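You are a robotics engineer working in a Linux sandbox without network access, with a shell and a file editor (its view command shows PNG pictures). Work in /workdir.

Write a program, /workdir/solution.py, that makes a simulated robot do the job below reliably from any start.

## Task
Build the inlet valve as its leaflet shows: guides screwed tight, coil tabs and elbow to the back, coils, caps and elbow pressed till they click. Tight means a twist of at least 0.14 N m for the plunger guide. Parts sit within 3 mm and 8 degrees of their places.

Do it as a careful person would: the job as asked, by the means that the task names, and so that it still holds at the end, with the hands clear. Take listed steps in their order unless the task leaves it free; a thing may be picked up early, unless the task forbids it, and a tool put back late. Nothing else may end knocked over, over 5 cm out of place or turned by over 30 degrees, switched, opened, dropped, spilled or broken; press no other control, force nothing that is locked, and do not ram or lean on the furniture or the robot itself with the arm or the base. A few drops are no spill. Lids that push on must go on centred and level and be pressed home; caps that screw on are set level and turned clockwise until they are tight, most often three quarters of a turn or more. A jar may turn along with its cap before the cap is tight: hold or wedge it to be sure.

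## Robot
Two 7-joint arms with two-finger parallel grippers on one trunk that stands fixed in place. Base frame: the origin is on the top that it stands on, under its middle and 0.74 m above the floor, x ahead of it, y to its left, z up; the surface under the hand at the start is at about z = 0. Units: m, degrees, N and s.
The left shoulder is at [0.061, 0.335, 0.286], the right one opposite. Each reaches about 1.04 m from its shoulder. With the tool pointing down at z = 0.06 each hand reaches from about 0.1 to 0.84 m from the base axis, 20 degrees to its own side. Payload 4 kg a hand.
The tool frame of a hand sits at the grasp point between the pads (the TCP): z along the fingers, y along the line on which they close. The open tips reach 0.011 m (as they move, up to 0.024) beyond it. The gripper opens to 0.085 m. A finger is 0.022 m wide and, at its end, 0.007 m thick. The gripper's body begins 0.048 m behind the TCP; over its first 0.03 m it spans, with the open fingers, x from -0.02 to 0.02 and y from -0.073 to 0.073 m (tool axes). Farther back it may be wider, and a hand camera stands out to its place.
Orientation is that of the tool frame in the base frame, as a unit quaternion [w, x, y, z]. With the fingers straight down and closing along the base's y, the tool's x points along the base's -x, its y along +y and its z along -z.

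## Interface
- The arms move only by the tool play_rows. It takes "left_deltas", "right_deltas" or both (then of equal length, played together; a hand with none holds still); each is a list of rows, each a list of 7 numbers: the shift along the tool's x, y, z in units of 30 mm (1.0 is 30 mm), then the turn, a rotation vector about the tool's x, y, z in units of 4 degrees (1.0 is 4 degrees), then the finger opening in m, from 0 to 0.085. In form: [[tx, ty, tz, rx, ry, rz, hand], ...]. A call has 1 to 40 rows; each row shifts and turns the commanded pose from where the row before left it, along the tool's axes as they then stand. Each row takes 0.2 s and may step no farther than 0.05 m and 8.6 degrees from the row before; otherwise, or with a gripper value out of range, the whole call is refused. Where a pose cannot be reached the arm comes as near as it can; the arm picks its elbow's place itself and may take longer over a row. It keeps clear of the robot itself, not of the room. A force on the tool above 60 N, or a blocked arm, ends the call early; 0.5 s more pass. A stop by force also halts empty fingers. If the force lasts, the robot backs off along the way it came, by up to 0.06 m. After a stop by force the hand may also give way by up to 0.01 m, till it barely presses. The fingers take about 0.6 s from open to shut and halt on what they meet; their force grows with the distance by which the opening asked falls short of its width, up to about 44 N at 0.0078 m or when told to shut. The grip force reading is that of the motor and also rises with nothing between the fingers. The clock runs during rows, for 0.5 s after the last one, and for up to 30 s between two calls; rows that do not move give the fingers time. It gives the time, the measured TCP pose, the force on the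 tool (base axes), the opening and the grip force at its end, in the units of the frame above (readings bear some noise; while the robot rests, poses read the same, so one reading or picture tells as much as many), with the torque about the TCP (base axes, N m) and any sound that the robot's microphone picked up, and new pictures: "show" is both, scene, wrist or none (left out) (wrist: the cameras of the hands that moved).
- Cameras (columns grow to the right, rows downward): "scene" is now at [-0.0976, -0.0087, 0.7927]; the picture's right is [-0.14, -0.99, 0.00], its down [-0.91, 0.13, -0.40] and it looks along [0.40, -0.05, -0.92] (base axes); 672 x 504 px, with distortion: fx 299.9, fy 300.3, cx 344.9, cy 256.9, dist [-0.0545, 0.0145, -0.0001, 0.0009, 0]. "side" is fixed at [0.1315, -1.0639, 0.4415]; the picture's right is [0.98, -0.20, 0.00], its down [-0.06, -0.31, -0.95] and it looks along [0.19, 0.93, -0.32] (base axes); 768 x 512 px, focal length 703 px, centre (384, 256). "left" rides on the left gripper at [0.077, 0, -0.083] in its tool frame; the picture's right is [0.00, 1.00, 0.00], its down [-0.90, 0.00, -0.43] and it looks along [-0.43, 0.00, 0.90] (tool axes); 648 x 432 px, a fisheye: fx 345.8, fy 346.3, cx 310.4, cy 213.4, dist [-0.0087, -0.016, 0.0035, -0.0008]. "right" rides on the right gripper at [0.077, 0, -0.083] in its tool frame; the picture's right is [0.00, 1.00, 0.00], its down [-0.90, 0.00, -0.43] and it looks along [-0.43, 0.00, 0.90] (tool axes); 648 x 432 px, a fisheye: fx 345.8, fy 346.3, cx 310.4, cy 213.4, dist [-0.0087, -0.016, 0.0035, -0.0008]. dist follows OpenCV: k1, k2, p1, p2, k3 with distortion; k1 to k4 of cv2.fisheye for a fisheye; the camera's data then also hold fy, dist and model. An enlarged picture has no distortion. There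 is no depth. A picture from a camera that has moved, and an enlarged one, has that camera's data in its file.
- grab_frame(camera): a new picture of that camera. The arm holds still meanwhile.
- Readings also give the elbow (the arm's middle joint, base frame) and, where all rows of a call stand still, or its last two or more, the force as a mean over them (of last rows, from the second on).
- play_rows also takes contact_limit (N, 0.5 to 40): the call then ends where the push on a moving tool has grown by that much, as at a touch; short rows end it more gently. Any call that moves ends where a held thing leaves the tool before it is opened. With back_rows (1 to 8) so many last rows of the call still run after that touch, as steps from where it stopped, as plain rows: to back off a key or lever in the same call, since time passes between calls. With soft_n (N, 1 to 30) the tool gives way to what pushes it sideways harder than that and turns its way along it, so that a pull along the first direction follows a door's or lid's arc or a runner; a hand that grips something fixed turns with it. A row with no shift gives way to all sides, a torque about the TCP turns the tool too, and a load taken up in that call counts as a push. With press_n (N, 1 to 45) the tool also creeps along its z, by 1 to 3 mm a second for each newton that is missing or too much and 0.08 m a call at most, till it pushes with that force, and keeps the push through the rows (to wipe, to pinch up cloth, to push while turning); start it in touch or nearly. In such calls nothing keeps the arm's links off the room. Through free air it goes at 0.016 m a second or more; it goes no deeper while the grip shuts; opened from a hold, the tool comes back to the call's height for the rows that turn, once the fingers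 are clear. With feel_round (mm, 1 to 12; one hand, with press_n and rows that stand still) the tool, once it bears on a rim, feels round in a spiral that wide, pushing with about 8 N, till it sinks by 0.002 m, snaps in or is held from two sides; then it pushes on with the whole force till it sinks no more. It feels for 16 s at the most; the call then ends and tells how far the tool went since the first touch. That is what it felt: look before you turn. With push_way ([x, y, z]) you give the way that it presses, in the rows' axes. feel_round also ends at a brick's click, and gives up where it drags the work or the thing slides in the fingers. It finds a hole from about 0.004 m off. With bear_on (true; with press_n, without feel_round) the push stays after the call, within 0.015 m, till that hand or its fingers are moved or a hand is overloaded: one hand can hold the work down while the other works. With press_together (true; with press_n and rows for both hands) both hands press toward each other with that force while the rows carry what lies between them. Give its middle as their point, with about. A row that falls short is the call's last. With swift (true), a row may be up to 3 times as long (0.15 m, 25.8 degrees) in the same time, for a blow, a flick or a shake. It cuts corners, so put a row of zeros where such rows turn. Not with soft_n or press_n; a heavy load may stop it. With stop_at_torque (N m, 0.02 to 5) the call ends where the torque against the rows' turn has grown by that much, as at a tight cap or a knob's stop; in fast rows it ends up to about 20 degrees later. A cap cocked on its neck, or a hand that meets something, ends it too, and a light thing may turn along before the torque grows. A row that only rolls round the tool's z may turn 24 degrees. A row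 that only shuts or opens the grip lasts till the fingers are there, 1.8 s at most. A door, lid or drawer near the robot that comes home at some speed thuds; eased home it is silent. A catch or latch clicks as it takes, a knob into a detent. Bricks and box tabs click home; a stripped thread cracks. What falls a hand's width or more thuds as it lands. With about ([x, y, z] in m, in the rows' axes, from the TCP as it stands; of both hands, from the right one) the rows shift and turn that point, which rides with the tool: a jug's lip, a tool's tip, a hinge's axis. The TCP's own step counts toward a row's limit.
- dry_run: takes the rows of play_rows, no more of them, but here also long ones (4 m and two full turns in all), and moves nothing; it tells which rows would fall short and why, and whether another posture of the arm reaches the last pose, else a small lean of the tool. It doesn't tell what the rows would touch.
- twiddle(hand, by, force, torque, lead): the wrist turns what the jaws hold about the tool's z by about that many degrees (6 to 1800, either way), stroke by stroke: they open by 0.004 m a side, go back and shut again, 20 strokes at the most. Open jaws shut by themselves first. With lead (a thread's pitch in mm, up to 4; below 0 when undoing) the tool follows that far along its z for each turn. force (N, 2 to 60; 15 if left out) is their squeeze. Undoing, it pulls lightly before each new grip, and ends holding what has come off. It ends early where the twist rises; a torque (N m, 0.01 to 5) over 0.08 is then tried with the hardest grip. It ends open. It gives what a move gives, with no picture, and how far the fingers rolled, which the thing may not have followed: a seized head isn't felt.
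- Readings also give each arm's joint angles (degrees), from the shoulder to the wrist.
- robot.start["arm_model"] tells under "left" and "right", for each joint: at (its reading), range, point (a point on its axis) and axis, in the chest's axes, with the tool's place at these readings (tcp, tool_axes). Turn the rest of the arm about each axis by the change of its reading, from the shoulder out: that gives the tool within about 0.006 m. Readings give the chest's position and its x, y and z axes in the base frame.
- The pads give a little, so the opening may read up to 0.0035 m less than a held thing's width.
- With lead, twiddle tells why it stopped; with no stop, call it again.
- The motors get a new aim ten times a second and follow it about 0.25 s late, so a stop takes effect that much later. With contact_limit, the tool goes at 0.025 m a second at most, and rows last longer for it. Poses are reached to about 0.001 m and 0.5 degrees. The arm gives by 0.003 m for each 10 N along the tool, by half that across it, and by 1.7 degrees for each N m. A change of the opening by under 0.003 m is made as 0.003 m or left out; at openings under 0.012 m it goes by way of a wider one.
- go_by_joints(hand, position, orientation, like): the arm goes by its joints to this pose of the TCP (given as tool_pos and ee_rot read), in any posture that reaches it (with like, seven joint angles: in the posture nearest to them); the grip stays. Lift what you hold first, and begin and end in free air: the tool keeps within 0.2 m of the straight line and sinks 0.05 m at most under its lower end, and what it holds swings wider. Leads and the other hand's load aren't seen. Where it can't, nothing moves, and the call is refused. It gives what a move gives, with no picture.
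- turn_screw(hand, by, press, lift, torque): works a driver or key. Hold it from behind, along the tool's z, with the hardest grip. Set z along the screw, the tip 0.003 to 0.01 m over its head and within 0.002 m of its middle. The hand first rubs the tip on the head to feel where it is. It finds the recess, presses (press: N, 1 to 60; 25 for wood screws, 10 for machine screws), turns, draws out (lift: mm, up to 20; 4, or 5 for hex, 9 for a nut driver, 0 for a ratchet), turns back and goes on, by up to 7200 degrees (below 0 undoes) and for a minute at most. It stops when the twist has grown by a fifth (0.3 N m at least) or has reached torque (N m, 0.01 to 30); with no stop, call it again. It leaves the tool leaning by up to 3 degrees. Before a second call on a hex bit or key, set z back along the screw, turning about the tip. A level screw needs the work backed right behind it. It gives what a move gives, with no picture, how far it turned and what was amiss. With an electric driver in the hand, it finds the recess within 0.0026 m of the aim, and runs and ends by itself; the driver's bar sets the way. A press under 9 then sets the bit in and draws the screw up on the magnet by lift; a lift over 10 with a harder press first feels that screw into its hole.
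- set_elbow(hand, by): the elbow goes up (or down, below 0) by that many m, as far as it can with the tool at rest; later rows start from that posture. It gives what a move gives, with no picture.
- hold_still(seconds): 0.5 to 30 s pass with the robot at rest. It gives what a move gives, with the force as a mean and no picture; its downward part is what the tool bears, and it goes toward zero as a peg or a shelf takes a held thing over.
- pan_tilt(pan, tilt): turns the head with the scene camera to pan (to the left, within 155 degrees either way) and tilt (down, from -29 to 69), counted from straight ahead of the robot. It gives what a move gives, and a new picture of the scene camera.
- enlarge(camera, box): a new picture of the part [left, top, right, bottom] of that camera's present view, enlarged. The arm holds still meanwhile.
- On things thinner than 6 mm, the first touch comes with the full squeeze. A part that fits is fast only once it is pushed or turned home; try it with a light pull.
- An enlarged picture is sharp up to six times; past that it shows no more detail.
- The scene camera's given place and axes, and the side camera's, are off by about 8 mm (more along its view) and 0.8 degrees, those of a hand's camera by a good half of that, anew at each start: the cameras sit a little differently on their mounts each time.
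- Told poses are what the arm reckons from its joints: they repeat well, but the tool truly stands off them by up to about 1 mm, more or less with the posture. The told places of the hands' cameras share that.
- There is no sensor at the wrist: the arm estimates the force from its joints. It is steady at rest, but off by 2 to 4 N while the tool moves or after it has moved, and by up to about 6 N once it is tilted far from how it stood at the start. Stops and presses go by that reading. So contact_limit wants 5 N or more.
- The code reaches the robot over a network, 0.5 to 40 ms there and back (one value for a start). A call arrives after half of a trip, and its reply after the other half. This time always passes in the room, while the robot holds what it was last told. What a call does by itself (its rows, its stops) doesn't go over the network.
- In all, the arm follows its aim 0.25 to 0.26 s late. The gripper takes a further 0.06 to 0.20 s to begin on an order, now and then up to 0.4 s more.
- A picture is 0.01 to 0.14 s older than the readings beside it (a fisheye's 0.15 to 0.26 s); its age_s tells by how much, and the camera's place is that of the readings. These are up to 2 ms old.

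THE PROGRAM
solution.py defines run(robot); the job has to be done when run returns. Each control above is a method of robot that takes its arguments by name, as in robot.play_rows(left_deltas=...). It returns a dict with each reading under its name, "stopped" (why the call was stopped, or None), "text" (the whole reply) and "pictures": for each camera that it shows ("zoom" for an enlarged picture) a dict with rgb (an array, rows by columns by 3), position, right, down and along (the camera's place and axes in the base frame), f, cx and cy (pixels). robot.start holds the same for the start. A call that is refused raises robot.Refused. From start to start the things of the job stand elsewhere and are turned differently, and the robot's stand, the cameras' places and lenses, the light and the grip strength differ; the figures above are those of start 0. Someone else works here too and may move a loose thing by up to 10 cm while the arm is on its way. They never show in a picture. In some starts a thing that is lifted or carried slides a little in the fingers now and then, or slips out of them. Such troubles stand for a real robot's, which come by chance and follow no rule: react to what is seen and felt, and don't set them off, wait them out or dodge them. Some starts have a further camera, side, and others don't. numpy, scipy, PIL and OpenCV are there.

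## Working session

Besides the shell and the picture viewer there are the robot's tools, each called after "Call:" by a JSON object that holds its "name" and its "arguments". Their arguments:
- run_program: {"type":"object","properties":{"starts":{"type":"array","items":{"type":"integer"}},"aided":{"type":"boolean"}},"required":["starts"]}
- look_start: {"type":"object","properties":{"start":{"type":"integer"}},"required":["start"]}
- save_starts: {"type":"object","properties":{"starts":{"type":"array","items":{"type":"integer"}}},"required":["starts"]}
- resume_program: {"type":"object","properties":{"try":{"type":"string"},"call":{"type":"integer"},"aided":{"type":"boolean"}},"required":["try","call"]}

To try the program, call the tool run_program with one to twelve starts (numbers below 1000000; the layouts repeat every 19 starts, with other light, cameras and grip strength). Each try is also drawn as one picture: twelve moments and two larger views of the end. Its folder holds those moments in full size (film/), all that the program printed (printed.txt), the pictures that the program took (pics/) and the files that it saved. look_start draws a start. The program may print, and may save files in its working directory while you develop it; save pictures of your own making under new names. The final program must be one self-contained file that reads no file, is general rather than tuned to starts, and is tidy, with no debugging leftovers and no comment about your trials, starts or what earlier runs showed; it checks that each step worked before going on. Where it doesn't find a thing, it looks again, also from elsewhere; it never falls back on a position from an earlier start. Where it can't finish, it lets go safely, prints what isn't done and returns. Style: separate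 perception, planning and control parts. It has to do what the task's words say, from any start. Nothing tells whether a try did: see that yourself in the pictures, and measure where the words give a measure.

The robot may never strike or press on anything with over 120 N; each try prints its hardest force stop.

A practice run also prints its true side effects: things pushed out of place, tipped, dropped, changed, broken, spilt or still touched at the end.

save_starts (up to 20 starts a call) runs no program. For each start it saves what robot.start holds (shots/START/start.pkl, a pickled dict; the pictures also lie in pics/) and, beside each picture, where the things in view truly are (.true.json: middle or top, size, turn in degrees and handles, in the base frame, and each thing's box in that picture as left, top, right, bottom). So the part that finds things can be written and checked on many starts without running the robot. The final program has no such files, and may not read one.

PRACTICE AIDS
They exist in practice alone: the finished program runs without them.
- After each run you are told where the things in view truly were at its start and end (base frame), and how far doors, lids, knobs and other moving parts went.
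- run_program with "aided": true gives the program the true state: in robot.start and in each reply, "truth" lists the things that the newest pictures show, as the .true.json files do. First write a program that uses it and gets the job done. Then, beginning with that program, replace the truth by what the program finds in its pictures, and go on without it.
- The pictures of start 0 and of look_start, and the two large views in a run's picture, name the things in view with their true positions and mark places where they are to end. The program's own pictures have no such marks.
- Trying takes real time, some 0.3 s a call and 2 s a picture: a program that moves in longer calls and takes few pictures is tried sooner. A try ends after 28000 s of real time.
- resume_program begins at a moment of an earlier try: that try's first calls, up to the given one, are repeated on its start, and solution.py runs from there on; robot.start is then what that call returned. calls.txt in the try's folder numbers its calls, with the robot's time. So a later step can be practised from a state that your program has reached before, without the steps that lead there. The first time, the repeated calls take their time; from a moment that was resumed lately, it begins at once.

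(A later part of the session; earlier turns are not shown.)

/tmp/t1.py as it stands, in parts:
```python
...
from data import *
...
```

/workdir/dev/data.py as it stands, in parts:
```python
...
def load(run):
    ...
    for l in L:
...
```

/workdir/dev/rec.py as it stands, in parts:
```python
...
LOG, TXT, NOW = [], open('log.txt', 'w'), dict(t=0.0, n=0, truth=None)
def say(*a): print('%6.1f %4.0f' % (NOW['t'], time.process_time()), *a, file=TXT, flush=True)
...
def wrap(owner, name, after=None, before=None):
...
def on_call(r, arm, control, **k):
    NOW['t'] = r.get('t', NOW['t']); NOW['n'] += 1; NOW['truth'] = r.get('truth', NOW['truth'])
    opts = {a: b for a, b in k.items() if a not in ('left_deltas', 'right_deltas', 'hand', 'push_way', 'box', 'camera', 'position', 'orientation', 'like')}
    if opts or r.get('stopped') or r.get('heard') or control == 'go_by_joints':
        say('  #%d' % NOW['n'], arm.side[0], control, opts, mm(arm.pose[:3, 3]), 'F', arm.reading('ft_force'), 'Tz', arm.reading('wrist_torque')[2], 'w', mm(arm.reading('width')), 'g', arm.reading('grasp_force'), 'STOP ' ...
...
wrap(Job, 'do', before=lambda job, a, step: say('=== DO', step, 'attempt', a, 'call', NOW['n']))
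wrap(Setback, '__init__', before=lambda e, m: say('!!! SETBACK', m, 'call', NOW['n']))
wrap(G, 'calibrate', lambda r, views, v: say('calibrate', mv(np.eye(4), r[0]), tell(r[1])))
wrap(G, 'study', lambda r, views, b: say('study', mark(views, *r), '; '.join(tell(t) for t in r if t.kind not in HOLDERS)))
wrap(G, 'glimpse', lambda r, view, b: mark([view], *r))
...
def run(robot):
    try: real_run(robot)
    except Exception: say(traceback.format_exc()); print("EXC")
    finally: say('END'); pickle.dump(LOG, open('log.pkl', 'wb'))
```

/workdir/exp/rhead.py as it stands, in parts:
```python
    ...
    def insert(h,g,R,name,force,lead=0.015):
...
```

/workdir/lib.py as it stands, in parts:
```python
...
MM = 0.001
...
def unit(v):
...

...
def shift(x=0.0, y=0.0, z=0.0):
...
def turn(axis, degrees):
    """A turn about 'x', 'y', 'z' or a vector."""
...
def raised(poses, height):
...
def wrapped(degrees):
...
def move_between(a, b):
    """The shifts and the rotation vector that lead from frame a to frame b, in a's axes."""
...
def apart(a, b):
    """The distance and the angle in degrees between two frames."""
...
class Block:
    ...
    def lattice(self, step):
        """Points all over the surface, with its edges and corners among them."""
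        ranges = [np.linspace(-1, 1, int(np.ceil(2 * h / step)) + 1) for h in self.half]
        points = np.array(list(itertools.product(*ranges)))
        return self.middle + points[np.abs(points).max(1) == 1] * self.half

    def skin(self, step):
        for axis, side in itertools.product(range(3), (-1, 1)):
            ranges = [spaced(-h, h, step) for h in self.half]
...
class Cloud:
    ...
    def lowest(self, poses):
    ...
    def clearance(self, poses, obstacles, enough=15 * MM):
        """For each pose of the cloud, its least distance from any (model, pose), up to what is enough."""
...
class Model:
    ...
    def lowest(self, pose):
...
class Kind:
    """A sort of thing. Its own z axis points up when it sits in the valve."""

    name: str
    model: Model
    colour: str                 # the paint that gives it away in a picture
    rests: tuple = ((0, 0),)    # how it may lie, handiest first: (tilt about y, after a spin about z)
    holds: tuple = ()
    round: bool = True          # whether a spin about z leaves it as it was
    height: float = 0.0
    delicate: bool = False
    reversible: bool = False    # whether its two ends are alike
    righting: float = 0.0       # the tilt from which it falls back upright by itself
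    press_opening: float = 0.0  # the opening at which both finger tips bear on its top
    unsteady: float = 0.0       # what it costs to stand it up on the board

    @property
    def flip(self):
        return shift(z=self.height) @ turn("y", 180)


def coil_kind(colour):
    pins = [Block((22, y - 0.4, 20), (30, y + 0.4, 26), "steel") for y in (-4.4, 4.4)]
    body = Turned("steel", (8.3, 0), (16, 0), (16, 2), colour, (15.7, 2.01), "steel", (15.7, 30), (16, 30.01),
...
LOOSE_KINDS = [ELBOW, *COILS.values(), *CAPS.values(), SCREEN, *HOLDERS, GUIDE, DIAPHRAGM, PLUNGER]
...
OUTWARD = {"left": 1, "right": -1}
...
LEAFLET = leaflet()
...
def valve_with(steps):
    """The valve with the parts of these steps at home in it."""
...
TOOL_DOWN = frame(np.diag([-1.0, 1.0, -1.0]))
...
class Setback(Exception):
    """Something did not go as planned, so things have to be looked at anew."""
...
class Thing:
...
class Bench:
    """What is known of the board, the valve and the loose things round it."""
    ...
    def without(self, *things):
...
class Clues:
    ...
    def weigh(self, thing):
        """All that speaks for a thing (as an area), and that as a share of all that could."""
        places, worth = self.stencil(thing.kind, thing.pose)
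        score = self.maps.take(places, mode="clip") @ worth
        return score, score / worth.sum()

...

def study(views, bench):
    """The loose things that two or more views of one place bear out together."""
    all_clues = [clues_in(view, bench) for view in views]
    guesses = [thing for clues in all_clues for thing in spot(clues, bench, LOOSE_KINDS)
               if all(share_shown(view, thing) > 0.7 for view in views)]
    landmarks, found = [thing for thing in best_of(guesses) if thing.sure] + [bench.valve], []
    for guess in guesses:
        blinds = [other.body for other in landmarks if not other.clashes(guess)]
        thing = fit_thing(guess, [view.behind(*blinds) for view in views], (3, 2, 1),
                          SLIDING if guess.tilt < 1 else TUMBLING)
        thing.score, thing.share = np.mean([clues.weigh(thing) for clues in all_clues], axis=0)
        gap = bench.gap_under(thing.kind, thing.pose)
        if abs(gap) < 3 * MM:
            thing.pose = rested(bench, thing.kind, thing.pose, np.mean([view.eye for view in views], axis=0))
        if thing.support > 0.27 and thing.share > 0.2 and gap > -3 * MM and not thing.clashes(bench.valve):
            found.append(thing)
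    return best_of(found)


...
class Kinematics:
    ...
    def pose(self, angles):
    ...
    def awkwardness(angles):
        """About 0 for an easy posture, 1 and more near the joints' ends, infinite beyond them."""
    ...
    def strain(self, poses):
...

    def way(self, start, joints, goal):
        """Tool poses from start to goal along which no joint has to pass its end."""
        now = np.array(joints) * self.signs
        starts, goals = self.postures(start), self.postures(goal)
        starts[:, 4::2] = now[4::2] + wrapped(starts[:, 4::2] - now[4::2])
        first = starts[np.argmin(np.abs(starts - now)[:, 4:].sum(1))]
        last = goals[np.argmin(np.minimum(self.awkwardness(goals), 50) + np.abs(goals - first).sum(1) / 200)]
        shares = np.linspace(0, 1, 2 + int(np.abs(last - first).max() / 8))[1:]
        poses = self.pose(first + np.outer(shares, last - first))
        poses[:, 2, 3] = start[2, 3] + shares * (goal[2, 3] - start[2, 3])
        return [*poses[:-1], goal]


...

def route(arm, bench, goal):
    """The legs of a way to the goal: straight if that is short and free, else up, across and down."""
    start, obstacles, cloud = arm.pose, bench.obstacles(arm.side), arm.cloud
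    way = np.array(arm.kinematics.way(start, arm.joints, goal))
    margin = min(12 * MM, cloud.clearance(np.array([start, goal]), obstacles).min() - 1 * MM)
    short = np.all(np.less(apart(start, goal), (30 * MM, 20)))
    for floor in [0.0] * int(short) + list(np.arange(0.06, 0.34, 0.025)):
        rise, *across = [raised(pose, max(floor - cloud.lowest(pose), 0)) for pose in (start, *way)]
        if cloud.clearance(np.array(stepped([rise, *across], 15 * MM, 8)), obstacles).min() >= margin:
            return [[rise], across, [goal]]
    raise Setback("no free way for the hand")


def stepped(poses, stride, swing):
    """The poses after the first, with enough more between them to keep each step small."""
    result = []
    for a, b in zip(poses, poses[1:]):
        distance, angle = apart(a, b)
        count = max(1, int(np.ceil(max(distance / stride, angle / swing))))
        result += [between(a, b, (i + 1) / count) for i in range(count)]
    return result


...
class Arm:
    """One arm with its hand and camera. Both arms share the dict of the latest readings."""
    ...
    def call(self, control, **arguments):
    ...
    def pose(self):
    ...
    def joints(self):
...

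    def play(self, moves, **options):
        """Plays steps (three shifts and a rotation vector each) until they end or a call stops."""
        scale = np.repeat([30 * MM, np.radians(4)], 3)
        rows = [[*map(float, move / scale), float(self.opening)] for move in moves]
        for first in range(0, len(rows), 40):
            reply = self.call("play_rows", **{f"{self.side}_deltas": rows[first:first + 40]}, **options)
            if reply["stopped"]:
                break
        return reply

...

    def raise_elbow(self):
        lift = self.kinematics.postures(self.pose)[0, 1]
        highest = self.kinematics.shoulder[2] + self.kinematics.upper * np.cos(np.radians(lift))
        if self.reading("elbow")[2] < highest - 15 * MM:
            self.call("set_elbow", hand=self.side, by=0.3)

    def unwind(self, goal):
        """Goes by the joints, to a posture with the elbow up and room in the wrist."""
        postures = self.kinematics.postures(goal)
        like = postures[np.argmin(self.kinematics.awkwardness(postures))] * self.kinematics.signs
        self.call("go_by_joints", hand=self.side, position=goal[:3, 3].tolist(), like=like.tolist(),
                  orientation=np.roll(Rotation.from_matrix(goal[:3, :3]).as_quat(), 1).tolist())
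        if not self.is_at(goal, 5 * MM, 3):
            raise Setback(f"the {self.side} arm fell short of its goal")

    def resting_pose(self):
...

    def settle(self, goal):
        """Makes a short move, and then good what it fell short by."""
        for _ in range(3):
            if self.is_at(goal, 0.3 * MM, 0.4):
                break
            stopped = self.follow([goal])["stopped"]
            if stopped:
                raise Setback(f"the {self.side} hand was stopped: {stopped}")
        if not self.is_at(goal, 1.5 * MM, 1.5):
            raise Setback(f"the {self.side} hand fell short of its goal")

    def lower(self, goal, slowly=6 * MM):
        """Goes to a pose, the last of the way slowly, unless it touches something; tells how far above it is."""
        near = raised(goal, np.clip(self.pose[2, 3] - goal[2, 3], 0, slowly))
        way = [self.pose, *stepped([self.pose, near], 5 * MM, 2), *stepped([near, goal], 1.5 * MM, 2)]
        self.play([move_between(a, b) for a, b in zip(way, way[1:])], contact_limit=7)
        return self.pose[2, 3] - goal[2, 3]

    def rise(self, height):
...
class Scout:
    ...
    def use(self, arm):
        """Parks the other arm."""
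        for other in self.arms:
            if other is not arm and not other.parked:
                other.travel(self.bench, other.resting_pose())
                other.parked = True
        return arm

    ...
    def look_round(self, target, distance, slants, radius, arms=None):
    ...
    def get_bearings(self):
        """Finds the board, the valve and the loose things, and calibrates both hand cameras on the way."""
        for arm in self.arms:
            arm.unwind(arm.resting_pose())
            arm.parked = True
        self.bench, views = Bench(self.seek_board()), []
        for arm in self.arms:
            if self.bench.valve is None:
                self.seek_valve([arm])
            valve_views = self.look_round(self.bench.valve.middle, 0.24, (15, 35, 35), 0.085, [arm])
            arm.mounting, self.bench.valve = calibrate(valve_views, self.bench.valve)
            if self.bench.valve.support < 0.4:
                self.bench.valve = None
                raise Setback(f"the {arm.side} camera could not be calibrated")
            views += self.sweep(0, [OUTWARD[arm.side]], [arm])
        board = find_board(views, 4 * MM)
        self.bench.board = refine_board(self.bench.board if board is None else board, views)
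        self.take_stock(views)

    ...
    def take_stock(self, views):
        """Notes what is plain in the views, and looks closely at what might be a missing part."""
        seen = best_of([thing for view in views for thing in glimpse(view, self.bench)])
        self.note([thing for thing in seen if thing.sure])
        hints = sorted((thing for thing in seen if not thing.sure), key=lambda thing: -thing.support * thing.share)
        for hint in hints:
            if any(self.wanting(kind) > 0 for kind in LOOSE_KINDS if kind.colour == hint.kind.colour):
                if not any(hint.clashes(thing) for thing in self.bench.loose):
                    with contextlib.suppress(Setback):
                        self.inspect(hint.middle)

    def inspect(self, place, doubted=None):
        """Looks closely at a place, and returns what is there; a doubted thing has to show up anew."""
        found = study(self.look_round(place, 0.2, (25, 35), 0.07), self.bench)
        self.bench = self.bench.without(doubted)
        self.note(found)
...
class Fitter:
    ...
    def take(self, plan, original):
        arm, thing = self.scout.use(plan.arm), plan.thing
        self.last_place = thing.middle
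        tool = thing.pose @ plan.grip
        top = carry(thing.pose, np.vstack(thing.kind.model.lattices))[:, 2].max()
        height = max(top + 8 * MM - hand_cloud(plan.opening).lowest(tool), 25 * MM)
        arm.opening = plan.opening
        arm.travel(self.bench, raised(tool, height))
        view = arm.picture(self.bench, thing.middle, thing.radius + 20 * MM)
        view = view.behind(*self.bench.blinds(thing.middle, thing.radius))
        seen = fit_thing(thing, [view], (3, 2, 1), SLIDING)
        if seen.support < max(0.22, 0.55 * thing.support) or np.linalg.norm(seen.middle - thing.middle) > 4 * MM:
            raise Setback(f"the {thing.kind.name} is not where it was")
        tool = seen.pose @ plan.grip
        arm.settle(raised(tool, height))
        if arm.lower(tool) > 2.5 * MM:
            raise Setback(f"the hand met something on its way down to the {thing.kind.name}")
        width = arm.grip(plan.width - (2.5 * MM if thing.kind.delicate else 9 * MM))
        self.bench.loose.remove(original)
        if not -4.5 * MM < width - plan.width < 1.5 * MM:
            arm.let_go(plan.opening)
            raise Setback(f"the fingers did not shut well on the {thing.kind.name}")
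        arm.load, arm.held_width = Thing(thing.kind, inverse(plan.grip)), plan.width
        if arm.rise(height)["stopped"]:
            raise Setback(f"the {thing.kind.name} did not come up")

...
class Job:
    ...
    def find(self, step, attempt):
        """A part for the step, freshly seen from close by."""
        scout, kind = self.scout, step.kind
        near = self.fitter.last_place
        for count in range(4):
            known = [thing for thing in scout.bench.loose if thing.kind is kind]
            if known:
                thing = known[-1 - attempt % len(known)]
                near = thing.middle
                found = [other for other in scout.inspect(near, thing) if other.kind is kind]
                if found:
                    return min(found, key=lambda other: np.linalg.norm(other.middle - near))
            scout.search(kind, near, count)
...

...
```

```bash
cd /workdir; grep -rh "dry_run" exp/*.py | head -3; grep -rh "fall short" runs/*/printed.txt | head -3 | cut -c1-700
python3 - <<'E'
import re
p='src/e_kinematics.py'; s=open(p).read()
i=s.index('    def way(self')
s=s[:i]+'''    def posture_near(self, pose, joints):
        """The angles for a pose that are most like these readings of the joints."""
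        now, postures = np.array(joints) * self.signs, self.postures(pose)
        postures[:, 4::2] = now[4::2] + wrapped(postures[:, 4::2] - now[4::2])
        return postures[np.argmin(np.abs(postures - now)[:, 4:].sum(1))]

    def postures_after(self, first, pose):
        """The usable angles for a pose, the handiest to go on to first."""
        postures = self.postures(pose)
        costs = self.awkwardness(postures) + np.abs(postures - first).sum(1) / 200
        return [postures[i] for i in np.argsort(costs) if np.isfinite(costs[i]) or i == np.argmin(costs)]

    def way(self, first, last):
        """Tool poses between two postures: the wrist's joints turn evenly, and the tool goes round the shoulder."""
        shares = np.linspace(0, 1, 3 + int(np.abs(last - first).max() / 10))[1:, None]
        ends = self.pose(np.array([first, last]))[:, :3, 3] - self.shoulder
        polar = np.stack([np.hypot(ends[:, 0], ends[:, 1]), np.arctan2(ends[:, 1], ends[:, 0]), ends[:, 2]], 1)
        out, around, up = (polar[0] + shares * (polar[1] - polar[0])).T
        angles = first + shares * (last - first)
        for _ in range(8):
            poses = self.pose(angles)
            poses[:, :3, 3] = self.shoulder + np.stack([out * np.cos(around), out * np.sin(around), up], 1)
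            angles[:, :4] += 0.5 * (self.postures(poses)[:, 0, :4] - angles[:, :4])
        return list(poses)
'''
open(p,'w').write(s)

p='src/f_planning.py'; s=open(p).read()
i=s.index('def route('); j=s.index('def stepped(')
s=s[:i]+'''def crossings(arm, start, goal):
    """Ways from one pose to another: by the wrist's joints, straight, and by way of the middle of the bench."""
    kinematics = arm.kinematics
    first = kinematics.posture_near(start, arm.joints)
    lasts = kinematics.postures_after(first, goal)
    for last in lasts:
        yield kinematics.way(first, last)[:-1]
    yield stepped([start, goal], 45 * MM, 10)[:-1]
    for last, (x, y) in itertools.product(lasts, ((0.32, 0.05), (0.3, -0.1), (0.38, 0.2))):
        middle = kinematics.postures(shift(x, y * OUTWARD[arm.side], 0.14) @ TOOL_DOWN)[0]
        middle[6] = (first[6] + last[6]) / 2
        yield kinematics.way(first, middle) + kinematics.way(middle, last)[:-1]


def routes(arm, bench, goal):
    """Free ways to the goal as lists of poses: straight if that is short, else up, across and down."""
    start, obstacles, cloud = arm.pose, bench.obstacles(arm.side), arm.cloud

    def free(way):
        poses = np.array(stepped(way, 15 * MM, 6))
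        margin = min(12 * MM, cloud.clearance(np.array([way[0], way[-1]]), obstacles).min() - 1 * MM)
        return cloud.clearance(poses, obstacles).min() >= margin

    def above(floor, pose):
        return raised(pose, max(floor - cloud.lowest(pose), 0))

    if np.all(np.less(apart(start, goal), (30 * MM, 20))) and free([start, goal]):
        yield [goal]
    for floor in (0.06, 0.085, 0.125, 0.17):
        up, over = above(floor, start), above(floor, goal)
        if floor > 0.12 or cloud.clearance(np.array([up, over]), [thing.body for thing in bench.things]).min() > 11 * MM:
            for across in crossings(arm, up, over):
                way = [up, *(above(floor, pose) for pose in across), over]
                if free(way):
                    yield way + [goal]


'''+s[j:]
open(p,'w').write(s)

p='src/g_control.py'; s=open(p).read()
i=s.index('    def play(self'); j=s.index('    def raise_elbow')
s=s[:i]+'''    def rows(self, moves):
        """The argument that has this hand make steps of three shifts and a rotation vector each."""
        scale = np.repeat([30 * MM, np.radians(4)], 3)
        return {f"{self.side}_deltas": [[*map(float, move / scale), float(self.opening)] for move in moves]}

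    def moves(self, poses, stride=45 * MM, swing=8):
        way = [self.pose] + stepped([self.pose, *poses], stride, swing)
        return [move_between(a, b) for a, b in zip(way, way[1:])]

    def play(self, moves, **options):
        """Plays steps until they end or a call stops."""
        for first in range(0, len(moves), 40):
            reply = self.call("play_rows", **self.rows(moves[first:first + 40]), **options)
            if reply["stopped"]:
                break
        return reply

    def follow(self, poses, stride=45 * MM, **options):
        return self.play(self.moves(poses, stride) + [np.zeros(6)], **options)

    def stay(self, rows, **options):
        return self.play(np.zeros((rows, 6)), **options)

    def is_at(self, pose, distance=3 * MM, angle=2.0):
        return np.all(np.less(apart(self.pose, pose), (distance, angle)))

    def can_follow(self, poses):
        every = 1 + len(poses) // 40
        reply = self.call("dry_run", **self.rows(self.moves(poses[::-every][::-1], 1.0, 180)))
        return not reply.get(f"{self.side} hand would fall short")

    def travel(self, bench, goal, onward=None):
        """Goes to a pose in free air, in a posture from which the hand can go on to another."""
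        self.parked = False
        onward = [] if onward is None else [onward]
        for _ in range(3):
            way = next((way for way in itertools.islice(routes(self, bench, goal), 8)
                        if len(way) == 1 or self.can_follow(way + onward)), None)
            if way is None:
                self.unwind(bench)
                continue
            for leg in (way[:-1], way[-1:]):
                if leg and not (len(leg) == 1 and self.is_at(leg[0], 1 * MM, 0.5)):
                    stopped = self.follow(leg)["stopped"]
                    if stopped:
                        raise Setback(f"the {self.side} arm was stopped on its way: {stopped}")
                    self.raise_elbow()
                    if not self.is_at(leg[-1], 5 * MM, 3):
                        break
            if self.is_at(goal, 5 * MM, 3):
                return
        raise Setback(f"the {self.side} arm does not reach its goal")

'''+s[j:]
i=s.index('    def unwind(self'); j=s.index('    def settle(')
s=s[:i]+'''    def unwind(self, bench=None):
        """Goes by the joints to its resting posture, with the elbow up and room in the wrist."""
        if bench:
            self.rise(max(0.16 - self.cloud.lowest(self.pose), 0))
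        angles = self.resting_angles()
        goal = self.kinematics.pose(angles)
        self.call("go_by_joints", hand=self.side, position=goal[:3, 3].tolist(),
                  orientation=np.roll(Rotation.from_matrix(goal[:3, :3]).as_quat(), 1).tolist(),
                  like=(angles * self.kinematics.signs).tolist())

    def resting_angles(self):
        roll = np.clip(self.joints[6] * self.kinematics.signs[6], -100, 100)
        return np.array([25 * OUTWARD[self.side], 0, 0, 75, 0, 100, roll])

    def park(self, bench):
        if not self.parked:
            self.travel(bench, self.kinematics.pose(self.resting_angles()))
            self.parked = True

'''+s[j:]
s=s.replace('''        way = [self.pose, *stepped([self.pose, near], 5 * MM, 2), *stepped([near, goal], 1.5 * MM, 2)]
        self.play([move_between(a, b) for a, b in zip(way, way[1:])], contact_limit=7)''','''        self.play(self.moves([near, *stepped([near, goal], 1.5 * MM, 2)], 5 * MM, 2), contact_limit=7)''')
open(p,'w').write(s)

p='src/h_scouting.py'; s=open(p).read()
s=s.replace('''            if other is not arm and not other.parked:
                other.travel(self.bench, other.resting_pose())
                other.parked = True
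''','''            if other is not arm:
                other.park(self.bench)
''').replace("arm.unwind(arm.resting_pose())","arm.unwind()")
s=s.replace('''                        self.inspect(hint.middle)

    def inspect(self, place, doubted=None):
        """Looks closely at a place, and returns what is there; a doubted thing has to show up anew."""
        found = study(self.look_round(place, 0.2, (25, 35), 0.07), self.bench)
        self.bench = self.bench.without(doubted)''','''                        self.inspect(hint)

    def inspect(self, doubted):
        """Looks closely at the place of a thing, which has to show up anew, and returns what is there."""
        found = study(self.look_round(doubted.middle, 0.2, (25, 35), 0.07), self.bench, doubted)
        self.bench = self.bench.without(doubted)''')
open(p,'w').write(s)
p='src/j_job.py'; s=open(p).read()
s=s.replace("scout.inspect(near, thing)","scout.inspect(thing)")
open(p,'w').write(s)

p='src/d_studying.py'; s=open(p).read()
s=s.replace('''def study(views, bench):
    """The loose things that two or more views of one place bear out together."""''','''def study(views, bench, expected):
    """The loose things that two or more views of one place bear out together."""''')
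s=s.replace("    for guess in guesses:\n        blinds","    for guess in [expected, *guesses]:\n        blinds")
s=s.replace("if thing.support > 0.27 and thing.share > 0.2 and gap","if thing.borne_out and gap")
open(p,'w').write(s)
p='src/d_bench.py'; s=open(p).read()
s=s.replace('''    @property
    def sure(self):''','''    @property
    def borne_out(self):
        """For a thing that was fitted to several views at once."""
        return self.support > 0.27 and self.share > (0.2 if self.support < 0.45 else 0.05)

    @property
    def sure(self):''')
open(p,'w').write(s)

p='src/a_geometry.py'; s=open(p).read()
s=s.replace('''        points = np.array(list(itertools.product(*ranges)))
        return self.middle + points[np.abs(points).max(1) == 1] * self.half
''','''        points = np.array(list(itertools.product(*ranges)))
        points = points[np.abs(points).max(1) == 1] * self.half
        core = np.clip(points, self.rounding - self.half, self.half - self.rounding)
        return self.middle + core + self.rounding * unit(points - core)
''')
open(p,'w').write(s)
p='src/d_spotting.py'; s=open(p).read()
s=s.replace('''        score = self.maps.take(places, mode="clip") @ worth
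        return score, score / worth.sum()''','''        values = self.maps.take(places, mode="clip")
        return values @ worth, values @ worth / max(worth[values != 0].sum(), 0.6 * worth.sum())''')
open(p,'w').write(s)
p='src/i_handling.py'; s=open(p).read()
s=s.replace("arm.travel(self.bench, raised(tool, height))","arm.travel(self.bench, raised(tool, height), tool)")
open(p,'w').write(s)
p='dev/rec.py'; s=open(p).read()
s=s.replace("lambda r, views, b: say('study'","lambda r, views, b, e: say('study'")
s=s.replace("    if opts or r.get('stopped')","""    if control == 'dry_run':
        NOW['n'] -= 0
        if r.get(arm.side + ' hand would fall short') or NOW.setdefault('dry', 0) < 1: say('  dry', r['text'][:300].replace('\\n', ' | ') if NOW.get('dry', 0) < 3 else str(r.get(arm.side + ' hand would fall short'))[:120], 'J', arm.joints); NOW['dry'] = NOW.get('dry', 0) + 1
    elif control == 'set_elbow': pass
    elif opts or r.get('stopped')""")
s=s.replace("wrap(Setback, '__init__', before=lambda e, m: say('!!! SETBACK', m, 'call', NOW['n']))","""def on_setback(e, m):
    say('!!! SETBACK', m, 'call', NOW['n'])
    b = NOW['job'].scout.bench
    if b: STATES.append(dict(m=m, n=NOW['n'], board=b.board, valve=b.valve and b.valve.pose, fitted=[LEAFLET.index(s) for s in NOW['job'].scout.fitted], loose=[(LOOSE_KINDS.index(t.kind), t.pose) for t in b.loose], readings={k: v for k, v in NOW['job'].scout.arms[0].readings.items() if k != 'pictures'}, goal=NOW.get('goal'), arms=[(a.opening, a.held_width, a.load and (LOOSE_KINDS.index(a.load.kind), a.load.pose)) for a in NOW['job'].scout.arms]))
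STATES = []
wrap(Setback, '__init__', before=on_setback)
wrap(Arm, 'travel', before=lambda arm, b, g, *a: NOW.update(goal=(arm.side, g)))""")
s=s.replace("pickle.dump(LOG, open('log.pkl', 'wb'))","pickle.dump(LOG, open('log.pkl', 'wb')); pickle.dump(STATES, open('states.pkl', 'wb'))")
open(p,'w').write(s)
E
sh build.sh dev/rec.py; python3 /tmp/t1.py
cat > dev/t_route.py <<'E'
import sys; sys.path.insert(0,'dev')
from data import *
class R: pass
rb=R(); rb.start=pickle.load(open('shots/0/start.pkl','rb')); rd=dict(rb.start)
arm=Arm(rb,'left',rd); K=arm.kinematics
bench=Bench(shift(.341,0)); bench.valve=Thing(valve_with(tuple(LEAFLET[:7])),shift(.271,0,.011))
rng=np.random.default_rng(0); P=[]
while len(P)<300:
    p=shift(rng.uniform(.1,.47),rng.uniform(-.3,.4),rng.uniform(.06,.12))@turn('z',rng.uniform(0,360))@turn('y',rng.uniform(0,70))@turn('z',rng.choice([0,180]))@TOOL_DOWN
    if K.strain(p)<1.5 and arm.cloud.clearance(p[None],bench.obstacles('left'))[0]>.003: P.append(p)
import lib
t=time.time(); fails=0; bad=0; lens=[]; used=[]
orig=lib.crossings
def cr(*a):
    for i,w in enumerate(orig(*a)): cr.i=i; yield w
lib.crossings=cr
for a,b in zip(P,P[1:]):
    rd['left_tool_pos']=a[:3,3]; rd['left_ee_rot']=np.roll(Rotation.from_matrix(a[:3,:3]).as_quat(),1); q=K.postures(a); rd['left_joint angles']=q[K.awkwardness(q).argmin()]*K.signs
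    for n,w in enumerate(routes(arm,bench,b)):
        if np.isfinite(K.strain(np.array(w))).all(): lens.append(len(arm.moves(w))); used.append((n,cr.i)); break
    else: fails+=1
from collections import Counter
print(fails,np.percentile(lens,(50,90,100)),Counter(used).most_common(),(time.time()-t)/300)
E
python3 dev/t_route.py
```

```text
    print(robot.dry_run(right_deltas=[[0,0,2,0,0,0,0.085],[8,0,0,0,0,0,0.085],[6,0,0,0,0,0,0.085]]))
{'stopped': None, 'text': "right hand would fall short: row 3 (row 3: the arm would meet the robot's body; short by 0.11 m and 0.0 degrees; no clear posture reaches the last pose from here)", 'right hand would fall short': "row 3 (row 3: the arm would meet the robot's body; short by 0.11 m and 0.0 degrees; no clear posture reaches the last pose from here)", 'truth': [{'name': 'valve diaphragm', 'centre': [0.273, 0.237, 0.019], 'size': [0.022, 0.022, 0.015], 'yaw': -95.0, 'tilt': 0, 'foot_top_z': [0.011, 0.026]}, {'name': 'steel plunger', 'centre': [0.16, -0.281, 0.015], 'size': [0.008, 0.008, 0.03], 'yaw': 48.0, 'tilt': 0, 'foot_top_z': [0.0, 0.03]}, {'name': 'filter screen', 'centre': [0.30
2328 solution.py
5 [0.329, 0.266, 0.026] [-0.0517 -0.889  -0.0001] sup 0.36 share 0.32 got 1 noise 0.0074 scale 1.9
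11 [0.16, -0.281, 0.015] [-0.2155 -0.2415 -0.    ] sup 0.43 share 0.34 got 1 noise 0.0061 scale 1.7
14 [0.16, -0.281, 0.015] [-1.8739 -0.6469 -0.    ] sup 0.35 share 0.31 got 1 noise 0.0061 scale 1.8
17 [0.16, -0.281, 0.015] [-0.9789  0.0385 -0.0003] sup 0.56 share 0.20 got 0 noise 0.0045 scale 4.1
18 [0.16, -0.281, 0.015] [-1.7455 -0.0813 -0.0004] sup 0.59 share 0.18 got 0 noise 0.0046 scale 4.1
19 [0.329, 0.266, 0.026] [-1.1377  0.5691 -0.0001] sup 0.55 share 0.18 got 0 noise 0.0056 scale 4.2
20 [0.329, 0.266, 0.026] [-0.4252  0.7876 -0.0001] sup 0.63 share 0.07 got 0 noise 0.0055 scale 4.1
21 [0.16, -0.281, 0.015] [-1.2177 -0.436  -0.0001] sup 0.51 share 0.22 got 0 noise 0.0049 scale 3.1
22 [0.16, -0.281, 0.015] [-1.3728 -0.9337 -0.0003] sup 0.75 share 0.30 got 0 noise 0.0048 scale 3.0
34 [0.16, -0.281, 0.015] [-1.4497 -0.9844 -0.0002] sup 0.56 share 0.13 got 0 noise 0.0051 scale 2.9
4 [26. 44. 69.] [((0, 0), 153), ((0, 2), 35), ((0, 3), 34), ((0, 1), 24), ((0, 4), 14), ((1, 2), 6), ((0, 6), 5), ((1, 1), 4), ((0, 5), 3), ((2, 0), 2), ((0, 8), 2), ((1, 4), 2), ((2, 3), 2), ((2, 1), 1), ((9, 1), 1), ((0, 7), 1), ((2, 4), 1), ((3, 1), 1), ((1, 5), 1), ((4, 1), 1), ((1, 8), 1), ((1, 0), 1)] 0.04653948068618775
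```

Call:
{"name": "run_program", "arguments": {"starts": [0], "aided": true}}

```text
start 0: the program ran to its end; ended at 2322 s after 1425 calls; force stops 0; side effects: none; picture: runs/022_start0/film.png
truly, at the start (base frame, m): valve diaphragm middle [0.273, 0.237, 0.019], turned -95.0 degrees; steel plunger middle [0.16, -0.281, 0.015], turned 48.0 degrees; filter screen middle [0.308, 0.066, 0.021], turned -56.0 degrees; valve diaphragm middle [0.362, -0.375, 0.019], turned 84.0 degrees; steel plunger middle [0.329, 0.266, 0.026], turned -127.0 degrees; filter screen middle [0.308, -0.409, 0.021], turned -177.0 degrees; plunger guide middle [0.119, 0.158, 0.014], turned 165.0 degrees; red coil middle [0.22, -0.393, 0.027], turned 109.0 degrees; red dust cap middle [0.254, 0.081, 0.028], turned 127.0 degrees; plunger guide middle [0.261, -0.227, 0.025], turned -69.0 degrees; blue coil middle [0.328, 0.209, 0.027], turned 95.0 degrees; blue dust cap middle [0.374, -0.148, 0.028], turned -80.0 degrees; outlet elbow middle [0.404, -0.092, 0.02], turned 104.0 degrees; valve leaflet middle [0.62, -0.374, 0.133], turned -89.0 degrees; valve job board middle [0.341, -0.08, 0.017], turned -90.0 degrees; valve body middle [0.271, -0.08, 0.034], turned -90.0 degrees
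truly, at the end (base frame, m): valve diaphragm middle [0.287, -0.047, 0.059], turned -88.0 degrees; steel plunger middle [0.287, -0.047, 0.073], turned 28.0 degrees; filter screen middle [0.24, -0.047, 0.056], turned -57.0 degrees; valve diaphragm middle [0.287, -0.115, 0.059], turned 83.0 degrees; steel plunger middle [0.287, -0.114, 0.073], turned 67.0 degrees; filter screen middle [0.239, -0.115, 0.055], turned 18.0 degrees; plunger guide middle [0.287, -0.115, 0.078], turned -124.0 degrees; red coil middle [0.296, -0.049, 0.086], turned -99.0 degrees; red dust cap middle [0.239, -0.047, 0.052], turned 131.0 degrees; plunger guide middle [0.287, -0.047, 0.078], turned -178.0 degrees; blue coil middle [0.295, -0.115, 0.086], turned -87.0 degrees; blue dust cap middle [0.239, -0.115, 0.052], turned -81.0 degrees; outlet elbow middle [0.331, -0.081, 0.052], turned -88.0 degrees
Setback: the right arm was stopped on its way: stopped in row 7 (right hand): the held thing left the tool; the commanded pose is now the measured one.
Setback: the plunger does not keep still in the fingers.
Setback: the plunger (blue seat) does not go in.
Setback: the guide (red seat) is not tight.
Setback: the guide (blue seat) is not tight.
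Setback: the guide (blue seat) is not tight.
Setback: the guide (blue seat) is not tight.
Setback: the guide (blue seat) is not tight.
Setback: the guide (blue seat) is not tight.
The valve is built.
```

```bash
cd /workdir; cat > lg.sh <<'E'
#!/bin/sh
# lg.sh run from to : compact log
f=$(ls -d runs/$1)/log.txt
sed -n "$2,$3p" $f | sed -e "s/play_rows //; s/{'contact_limit': 7}/low/; s/  */ /g; s/\[ /[/g; s/ \]/]/g; s/stopped in row [0-9]* ([a-z]* hand): //; s/'//g" | cut -c1-${4:-170}
E
chmod +x lg.sh; wc -l runs/022_start0/log.txt; grep -n "=== DO" runs/022_start0/log.txt | cut -c1-80; ./lg.sh 022_start0 1 75
```

```text
624 runs/022_start0/log.txt
11: 134.4   17 === DO elbow (outlet) attempt 0 call 87
20: 174.0   21 === DO elbow (outlet) attempt 1 call 111
47: 286.2   31 === DO diaphragm (red seat) attempt 0 call 182
66: 348.4   35 === DO diaphragm (blue seat) attempt 0 call 222
83: 395.6   38 === DO plunger (red seat) attempt 0 call 257
100: 472.0   45 === DO plunger (red seat) attempt 1 call 299
121: 529.6   48 === DO plunger (blue seat) attempt 0 call 345
153: 634.9   57 === DO plunger (blue seat) attempt 1 call 410
187: 752.3   71 === DO guide (red seat) attempt 0 call 488
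243:1027.5   76 === DO guide (red seat) attempt 1 call 614
264:1097.2   79 === DO guide (blue seat) attempt 0 call 653
328:1394.4   90 === DO guide (blue seat) attempt 1 call 799
365:1501.4   92 === DO guide (blue seat) attempt 2 call 873
402:1604.5   94 === DO guide (blue seat) attempt 3 call 947
439:1725.2   95 === DO guide (blue seat) attempt 4 call 1021
478:1838.7  100 === DO guide (blue seat) attempt 5 call 1101
502:1921.5  102 === DO red coil (red seat) attempt 0 call 1150
531:2034.4  108 === DO blue coil (blue seat) attempt 0 call 1227
551:2099.7  112 === DO screen (red inlet) attempt 0 call 1269
567:2138.8  117 === DO screen (blue inlet) attempt 0 call 1303
584:2201.1  121 === DO red cap (red inlet) attempt 0 call 1340
604:2255.1  126 === DO blue cap (blue inlet) attempt 0 call 1379
 2.8 0 #1 l go_by_joints {} [359.3 469.2 480.4] F [-0.5 -0.3 0.1] Tz 0.07 w 85.3 g 0.1 
 7.2 0 #2 r go_by_joints {} [360. -468.2 479.8] F [-0.8 -0.6 -0.7] Tz -0.24 w 85.3 g 0.2 
 7.2 0 dry every row is in reach J [-22.2 -0.1 2.9 75. 0. 100.2 100.2]
 32.5 2 calibrate [-0.9 5.1 4.4 0.4 0.4 -0.3] valve@[270.8 -79.9 34.] tilt 0 hd 0 sup 0.55 sh 0.00
 65.3 3 calibrate [2. 1. -3.9 0. -0. 0.1] valve@[270.2 -79.4 34.] tilt 0 hd -0 sup 0.47 sh 0.00
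 101.0 14 study v[15, 16] guide@[118.6 158.1 13.9] tilt 106 hd -60 sup 0.48 sh 0.45
 110.5 14 study v[17, 18] plunger@[158.9 -280.9 15.] tilt 0 hd 0 sup 0.54 sh 0.23
 116.9 16 study v[19, 20] guide@[259.6 -227. 25.3] tilt 107 hd 119 sup 0.52 sh 0.33; plunger@[158.8 -280.6 15.] tilt 0 hd -0 sup 0.50 sh 0.26
 134.4 17 study v[21, 22] blue coil@[328.1 211.6 27.] tilt 0 hd 170 sup 0.54 sh 0.37; diaphragm@[271.8 237.5 18.5] tilt 0 hd -0 sup 0.69 sh 0.51; plunger@[328. 266.4 26.]
 134.4 17 stock wanting {}
 134.4 17 === DO elbow (outlet) attempt 0 call 87
 149.7 18 study v[23, 24] elbow@[402.7 -91.5 20.1] tilt 90 hd 113 sup 0.65 sh 0.61; blue cap@[373. -147.7 27.5] tilt 0 hd 0 sup 0.68 sh 0.52
 149.7 20 plan right final False lean 0/0 open 57.2/57.2 cost 5.5 goal [413.4 -78.7 19.2] grip [11.6 -16.9 25.] TRUE [404. -92. 20.] tilt 90 yaw 104.0
 160.5 21 hoverfit v[25] [-0.2 0.1 0.] 0.69 was 0.65
 165.5 21 #104 r low [395.1 -95.2 36.5] F [-0.4 0.7 -0.2] Tz -0.25 w 57.2 g 0.0 
 167.3 21 grip 32.2 -> 41.1 g 43.3 F [-0.3 -0.2 1.1] Tz -0.32
 170.4 21 #108 r {} [401.4 -84.9 86.4] F [0.4 -0.5 0.] Tz -0.16 w 29.9 g 0.2 STOP the held thing left the tool; the comma 
 170.4 21 !!! SETBACK the right arm was stopped on its way: the held thing left the tool; the commanded pose is now the measured one call 108
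 173.1 21 grip 57.2 -> 57.2 g 0.1 F [-0.8 0.2 0.6] Tz -0.32
 174.0 21 === DO elbow (outlet) attempt 1 call 111
 179.5 22 valve v[26, 27] None None
 179.5 22 !!! SETBACK the valve is not where it was call 117
 189.3 23 valve v[29, 30] [0.6 0.6 -0. -0.1] 0.52
 189.3 23 seated v[29, 30] elbow@[330.1 -79.7 53.2] tilt 1 hd 2 sup 0.11 sh -0.62 TRUE [387. -92. 20.] tilt 90 yaw 162.0
 189.3 23 misfit [0.4 0.4] [1.1 2.]
 197.7 26 stock wanting {}
 208.1 28 study v[33, 34] blue cap@[373. -147.7 27.5] tilt 0 hd -0 sup 0.82 sh 0.72; elbow@[386.3 -91.8 20.] tilt 89 hd 97 sup 0.66 sh 0.57
 208.1 29 plan right final True lean 24/65 open 47.7/51.2 cost 7.6 goal [318.4 -79.7 36.] grip [11.6 -18.1 33.4] TRUE [387. -92. 20.] tilt 90 yaw 162.0
 215.7 29 hoverfit v[35] [0.3 0.2 0.] 0.71 was 0.66
 220.7 29 #148 r low [370.1 -93.9 38.2] F [0. 1. -0.7] Tz -0.29 w 48.1 g 0.2 
 221.8 29 grip 32.2 -> 41.1 g 35.2 F [-0.3 1.6 -0.4] Tz -0.4
 231.6 29 load v[36] [0.1 0.4 0.1] [-0. 0.1 -0.] 0.67
 231.6 29 valve v[36] [-0.3 -1.6 0.6 0.3] 0.64
 237.5 29 #159 r low [330.6 -98.5 77.2] F [0.3 2. -0.1] Tz -0.3 w 41.1 g 35.0 STOP the force on the tool changed by as mu 
 254.6 29 #160 r {press_n: 9, feel_round: 3} [331.8 -98.7 73.1] F [-0.2 2.5 6.5] Tz -0.29 w 41.1 g 43.4 
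 254.6 30 valve v[37] [-0.1 0.2 -1.1 0.3] 0.48
 254.6 30 load v[37] [0.1 0.4 0.2] [0. -0.1 0.] 0.6
 254.6 30 misfit [0.3 4.4] [1.3 2.6]
 256.7 30 grip 51.2 -> 51.2 g 0.1 F [0.5 1.5 -0.8] Tz -0.25
 264.3 30 valve v[38] [0.4 1.2 0.5 -0.6] 0.54
 269.5 30 #171 r low [318.6 -79.4 97.6] F [-0.8 1.2 0.5] Tz -0.14 w 0.0 g 35.2 STOP the force on the tool changed by as muc 
 271.6 30 #172 r {press_n: 18} [318.6 -78.9 97.4] F [-3.4 0.2 16.6] Tz -0.14 w 0.0 g 33.7 
 273.8 30 #173 r {press_n: 30} [318.3 -78.6 92.6] F [-5.9 -3.5 30.6] Tz -0.31 w 0.0 g 34.0 HEARD snap 
 286.2 31 valve v[39, 40] [-0.3 -0.1 -0.4 -0.1] 0.53
 286.2 31 seated v[39, 40] elbow@[329.7 -79.8 52.1] tilt 2 hd 3 sup 0.62 sh 0.57 TRUE [331. -80. 52.] tilt 0 yaw -87.0
 286.2 31 misfit [0.7 -0.4] [1.6 3.]
 286.2 31 === DO diaphragm (red seat) attempt 0 call 182
 304.7 32 study v[41, 42] blue coil@[328.4 209.3 27.] tilt 0 hd -173 sup 0.47 sh 0.42; diaphragm@[272.3 237.1 18.5] tilt 0 hd -0 sup 0.67 sh 0.55
 304.7 33 plan right final True lean 0/0 open 29.8/29.8 cost 2.5 goal [286.2 -46. 51.] grip [0. 0. 31.5] TRUE [273. 237. 19.] tilt 0 yaw -95.0
 313.6 33 hoverfit v[43] [-0.5 0.2 0.] 0.82 was 0.67
 318.6 33 #200 r low [272.7 237.1 41.7] F [0.8 0.6 0.] Tz -0.34 w 29.9 g 0.0 
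 320.1 33 grip 11.3 -> 14.0 g 19.2 F [0.8 0.5 0.5] Tz -0.34
 325.3 33 load v[44] [1.4 -1. -3.2] [-0.2 0.1 0.] 0.68
 325.3 33 valve v[44] [0.2 0.1 -0.3 -0.1] 0.73
 326.6 34 load v[45] [-0.1 -0.2 0.4] [-0.2 0.1 0.] 0.77
 326.6 34 valve v[45] [-0.2 -0. 0. 0.1] 0.72
 332.1 34 #212 r low [286.6 -47.1 81.6] F [1. 0.1 6.7] Tz -0.28 w 14.0 g 19.6 
 339.5 34 #213 r {press_n: 9, feel_round: 3} [287.1 -47.1 81.4] F [0.1 -0.1 0.6] Tz -0.29 w 13.5 g 18.5 STOP it sank and bears again, or is held fro 
 339.5 34 valve v[46] [-0.4 -0.3 -0.1 -0.] 0.72
 339.5 34 load v[46] [-0.2 0.1 0.2] [-0.4 0.2 -0.] 0.7
 339.5 34 misfit [0.7 1.9] [1.4 0.]
 341.2 34 grip 29.8 -> 29.6 g 0.0 F [-0.7 0.2 -0.2] Tz -0.21
 348.4 35 valve v[47, 48] [0.3 0.1 -0. 0.] 0.5
 348.4 35 seated v[47, 48] diaphragm@[286.3 -46.1 58.4] tilt 1 hd -0 sup 0.60 sh 0.35 TRUE [287. -46. 59.] tilt 0 yaw -88.0
 348.4 35 misfit [0.3 0.4] [0.7 0.]
 348.4 35 === DO diaphragm (blue seat) attempt 0 call 222
 357.7 36 study v[49, 50] diaphragm@[361.4 -375.1 18.5] tilt 0 hd -0 sup 0.60 sh 0.49; screen@[307.2 -409.3 21.] tilt 0 hd -0 sup 0.60 sh 0.44
 357.7 36 plan right final True lean 0/0 open 29.8/29.8 cost 2.6 goal [285.8 -114.1 50.5] grip [0. 0. 31.5] TRUE [362. -375. 19.] tilt 0 yaw 84.0
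 362.8 36 hoverfit v[51] [-0.6 0.5 0.] 0.81 was 0.6
 367.7 36 #236 r low [360.9 -374.2 42.3] F [0.1 0.2 -0.2] Tz -0.18 w 29.6 g 0.0 
 368.9 36 grip 11.3 -> 14.0 g 18.4 F [0.5 0.7 -0.3] Tz -0.13
 373.4 36 load v[52] [-0.5 -0.9 -0.5] [0.2 0. 0.] 0.62
 373.4 37 valve v[52] [-0.5 0.1 0.8 0.] 0.73
 378.9 37 #246 r low [286.2 -113. 86.7] F [-0.2 0.2 -0.7] Tz -0.25 w 14.0 g 17.7 STOP the force on the tool changed by as muc 
 385.2 37 #247 r {press_n: 9, feel_round: 3} [286.8 -113.5 82.] F [-1. 0.9 0.] Tz -0.08 w 14.0 g 17.7 STOP it sank and bears again, or is held fro 
```

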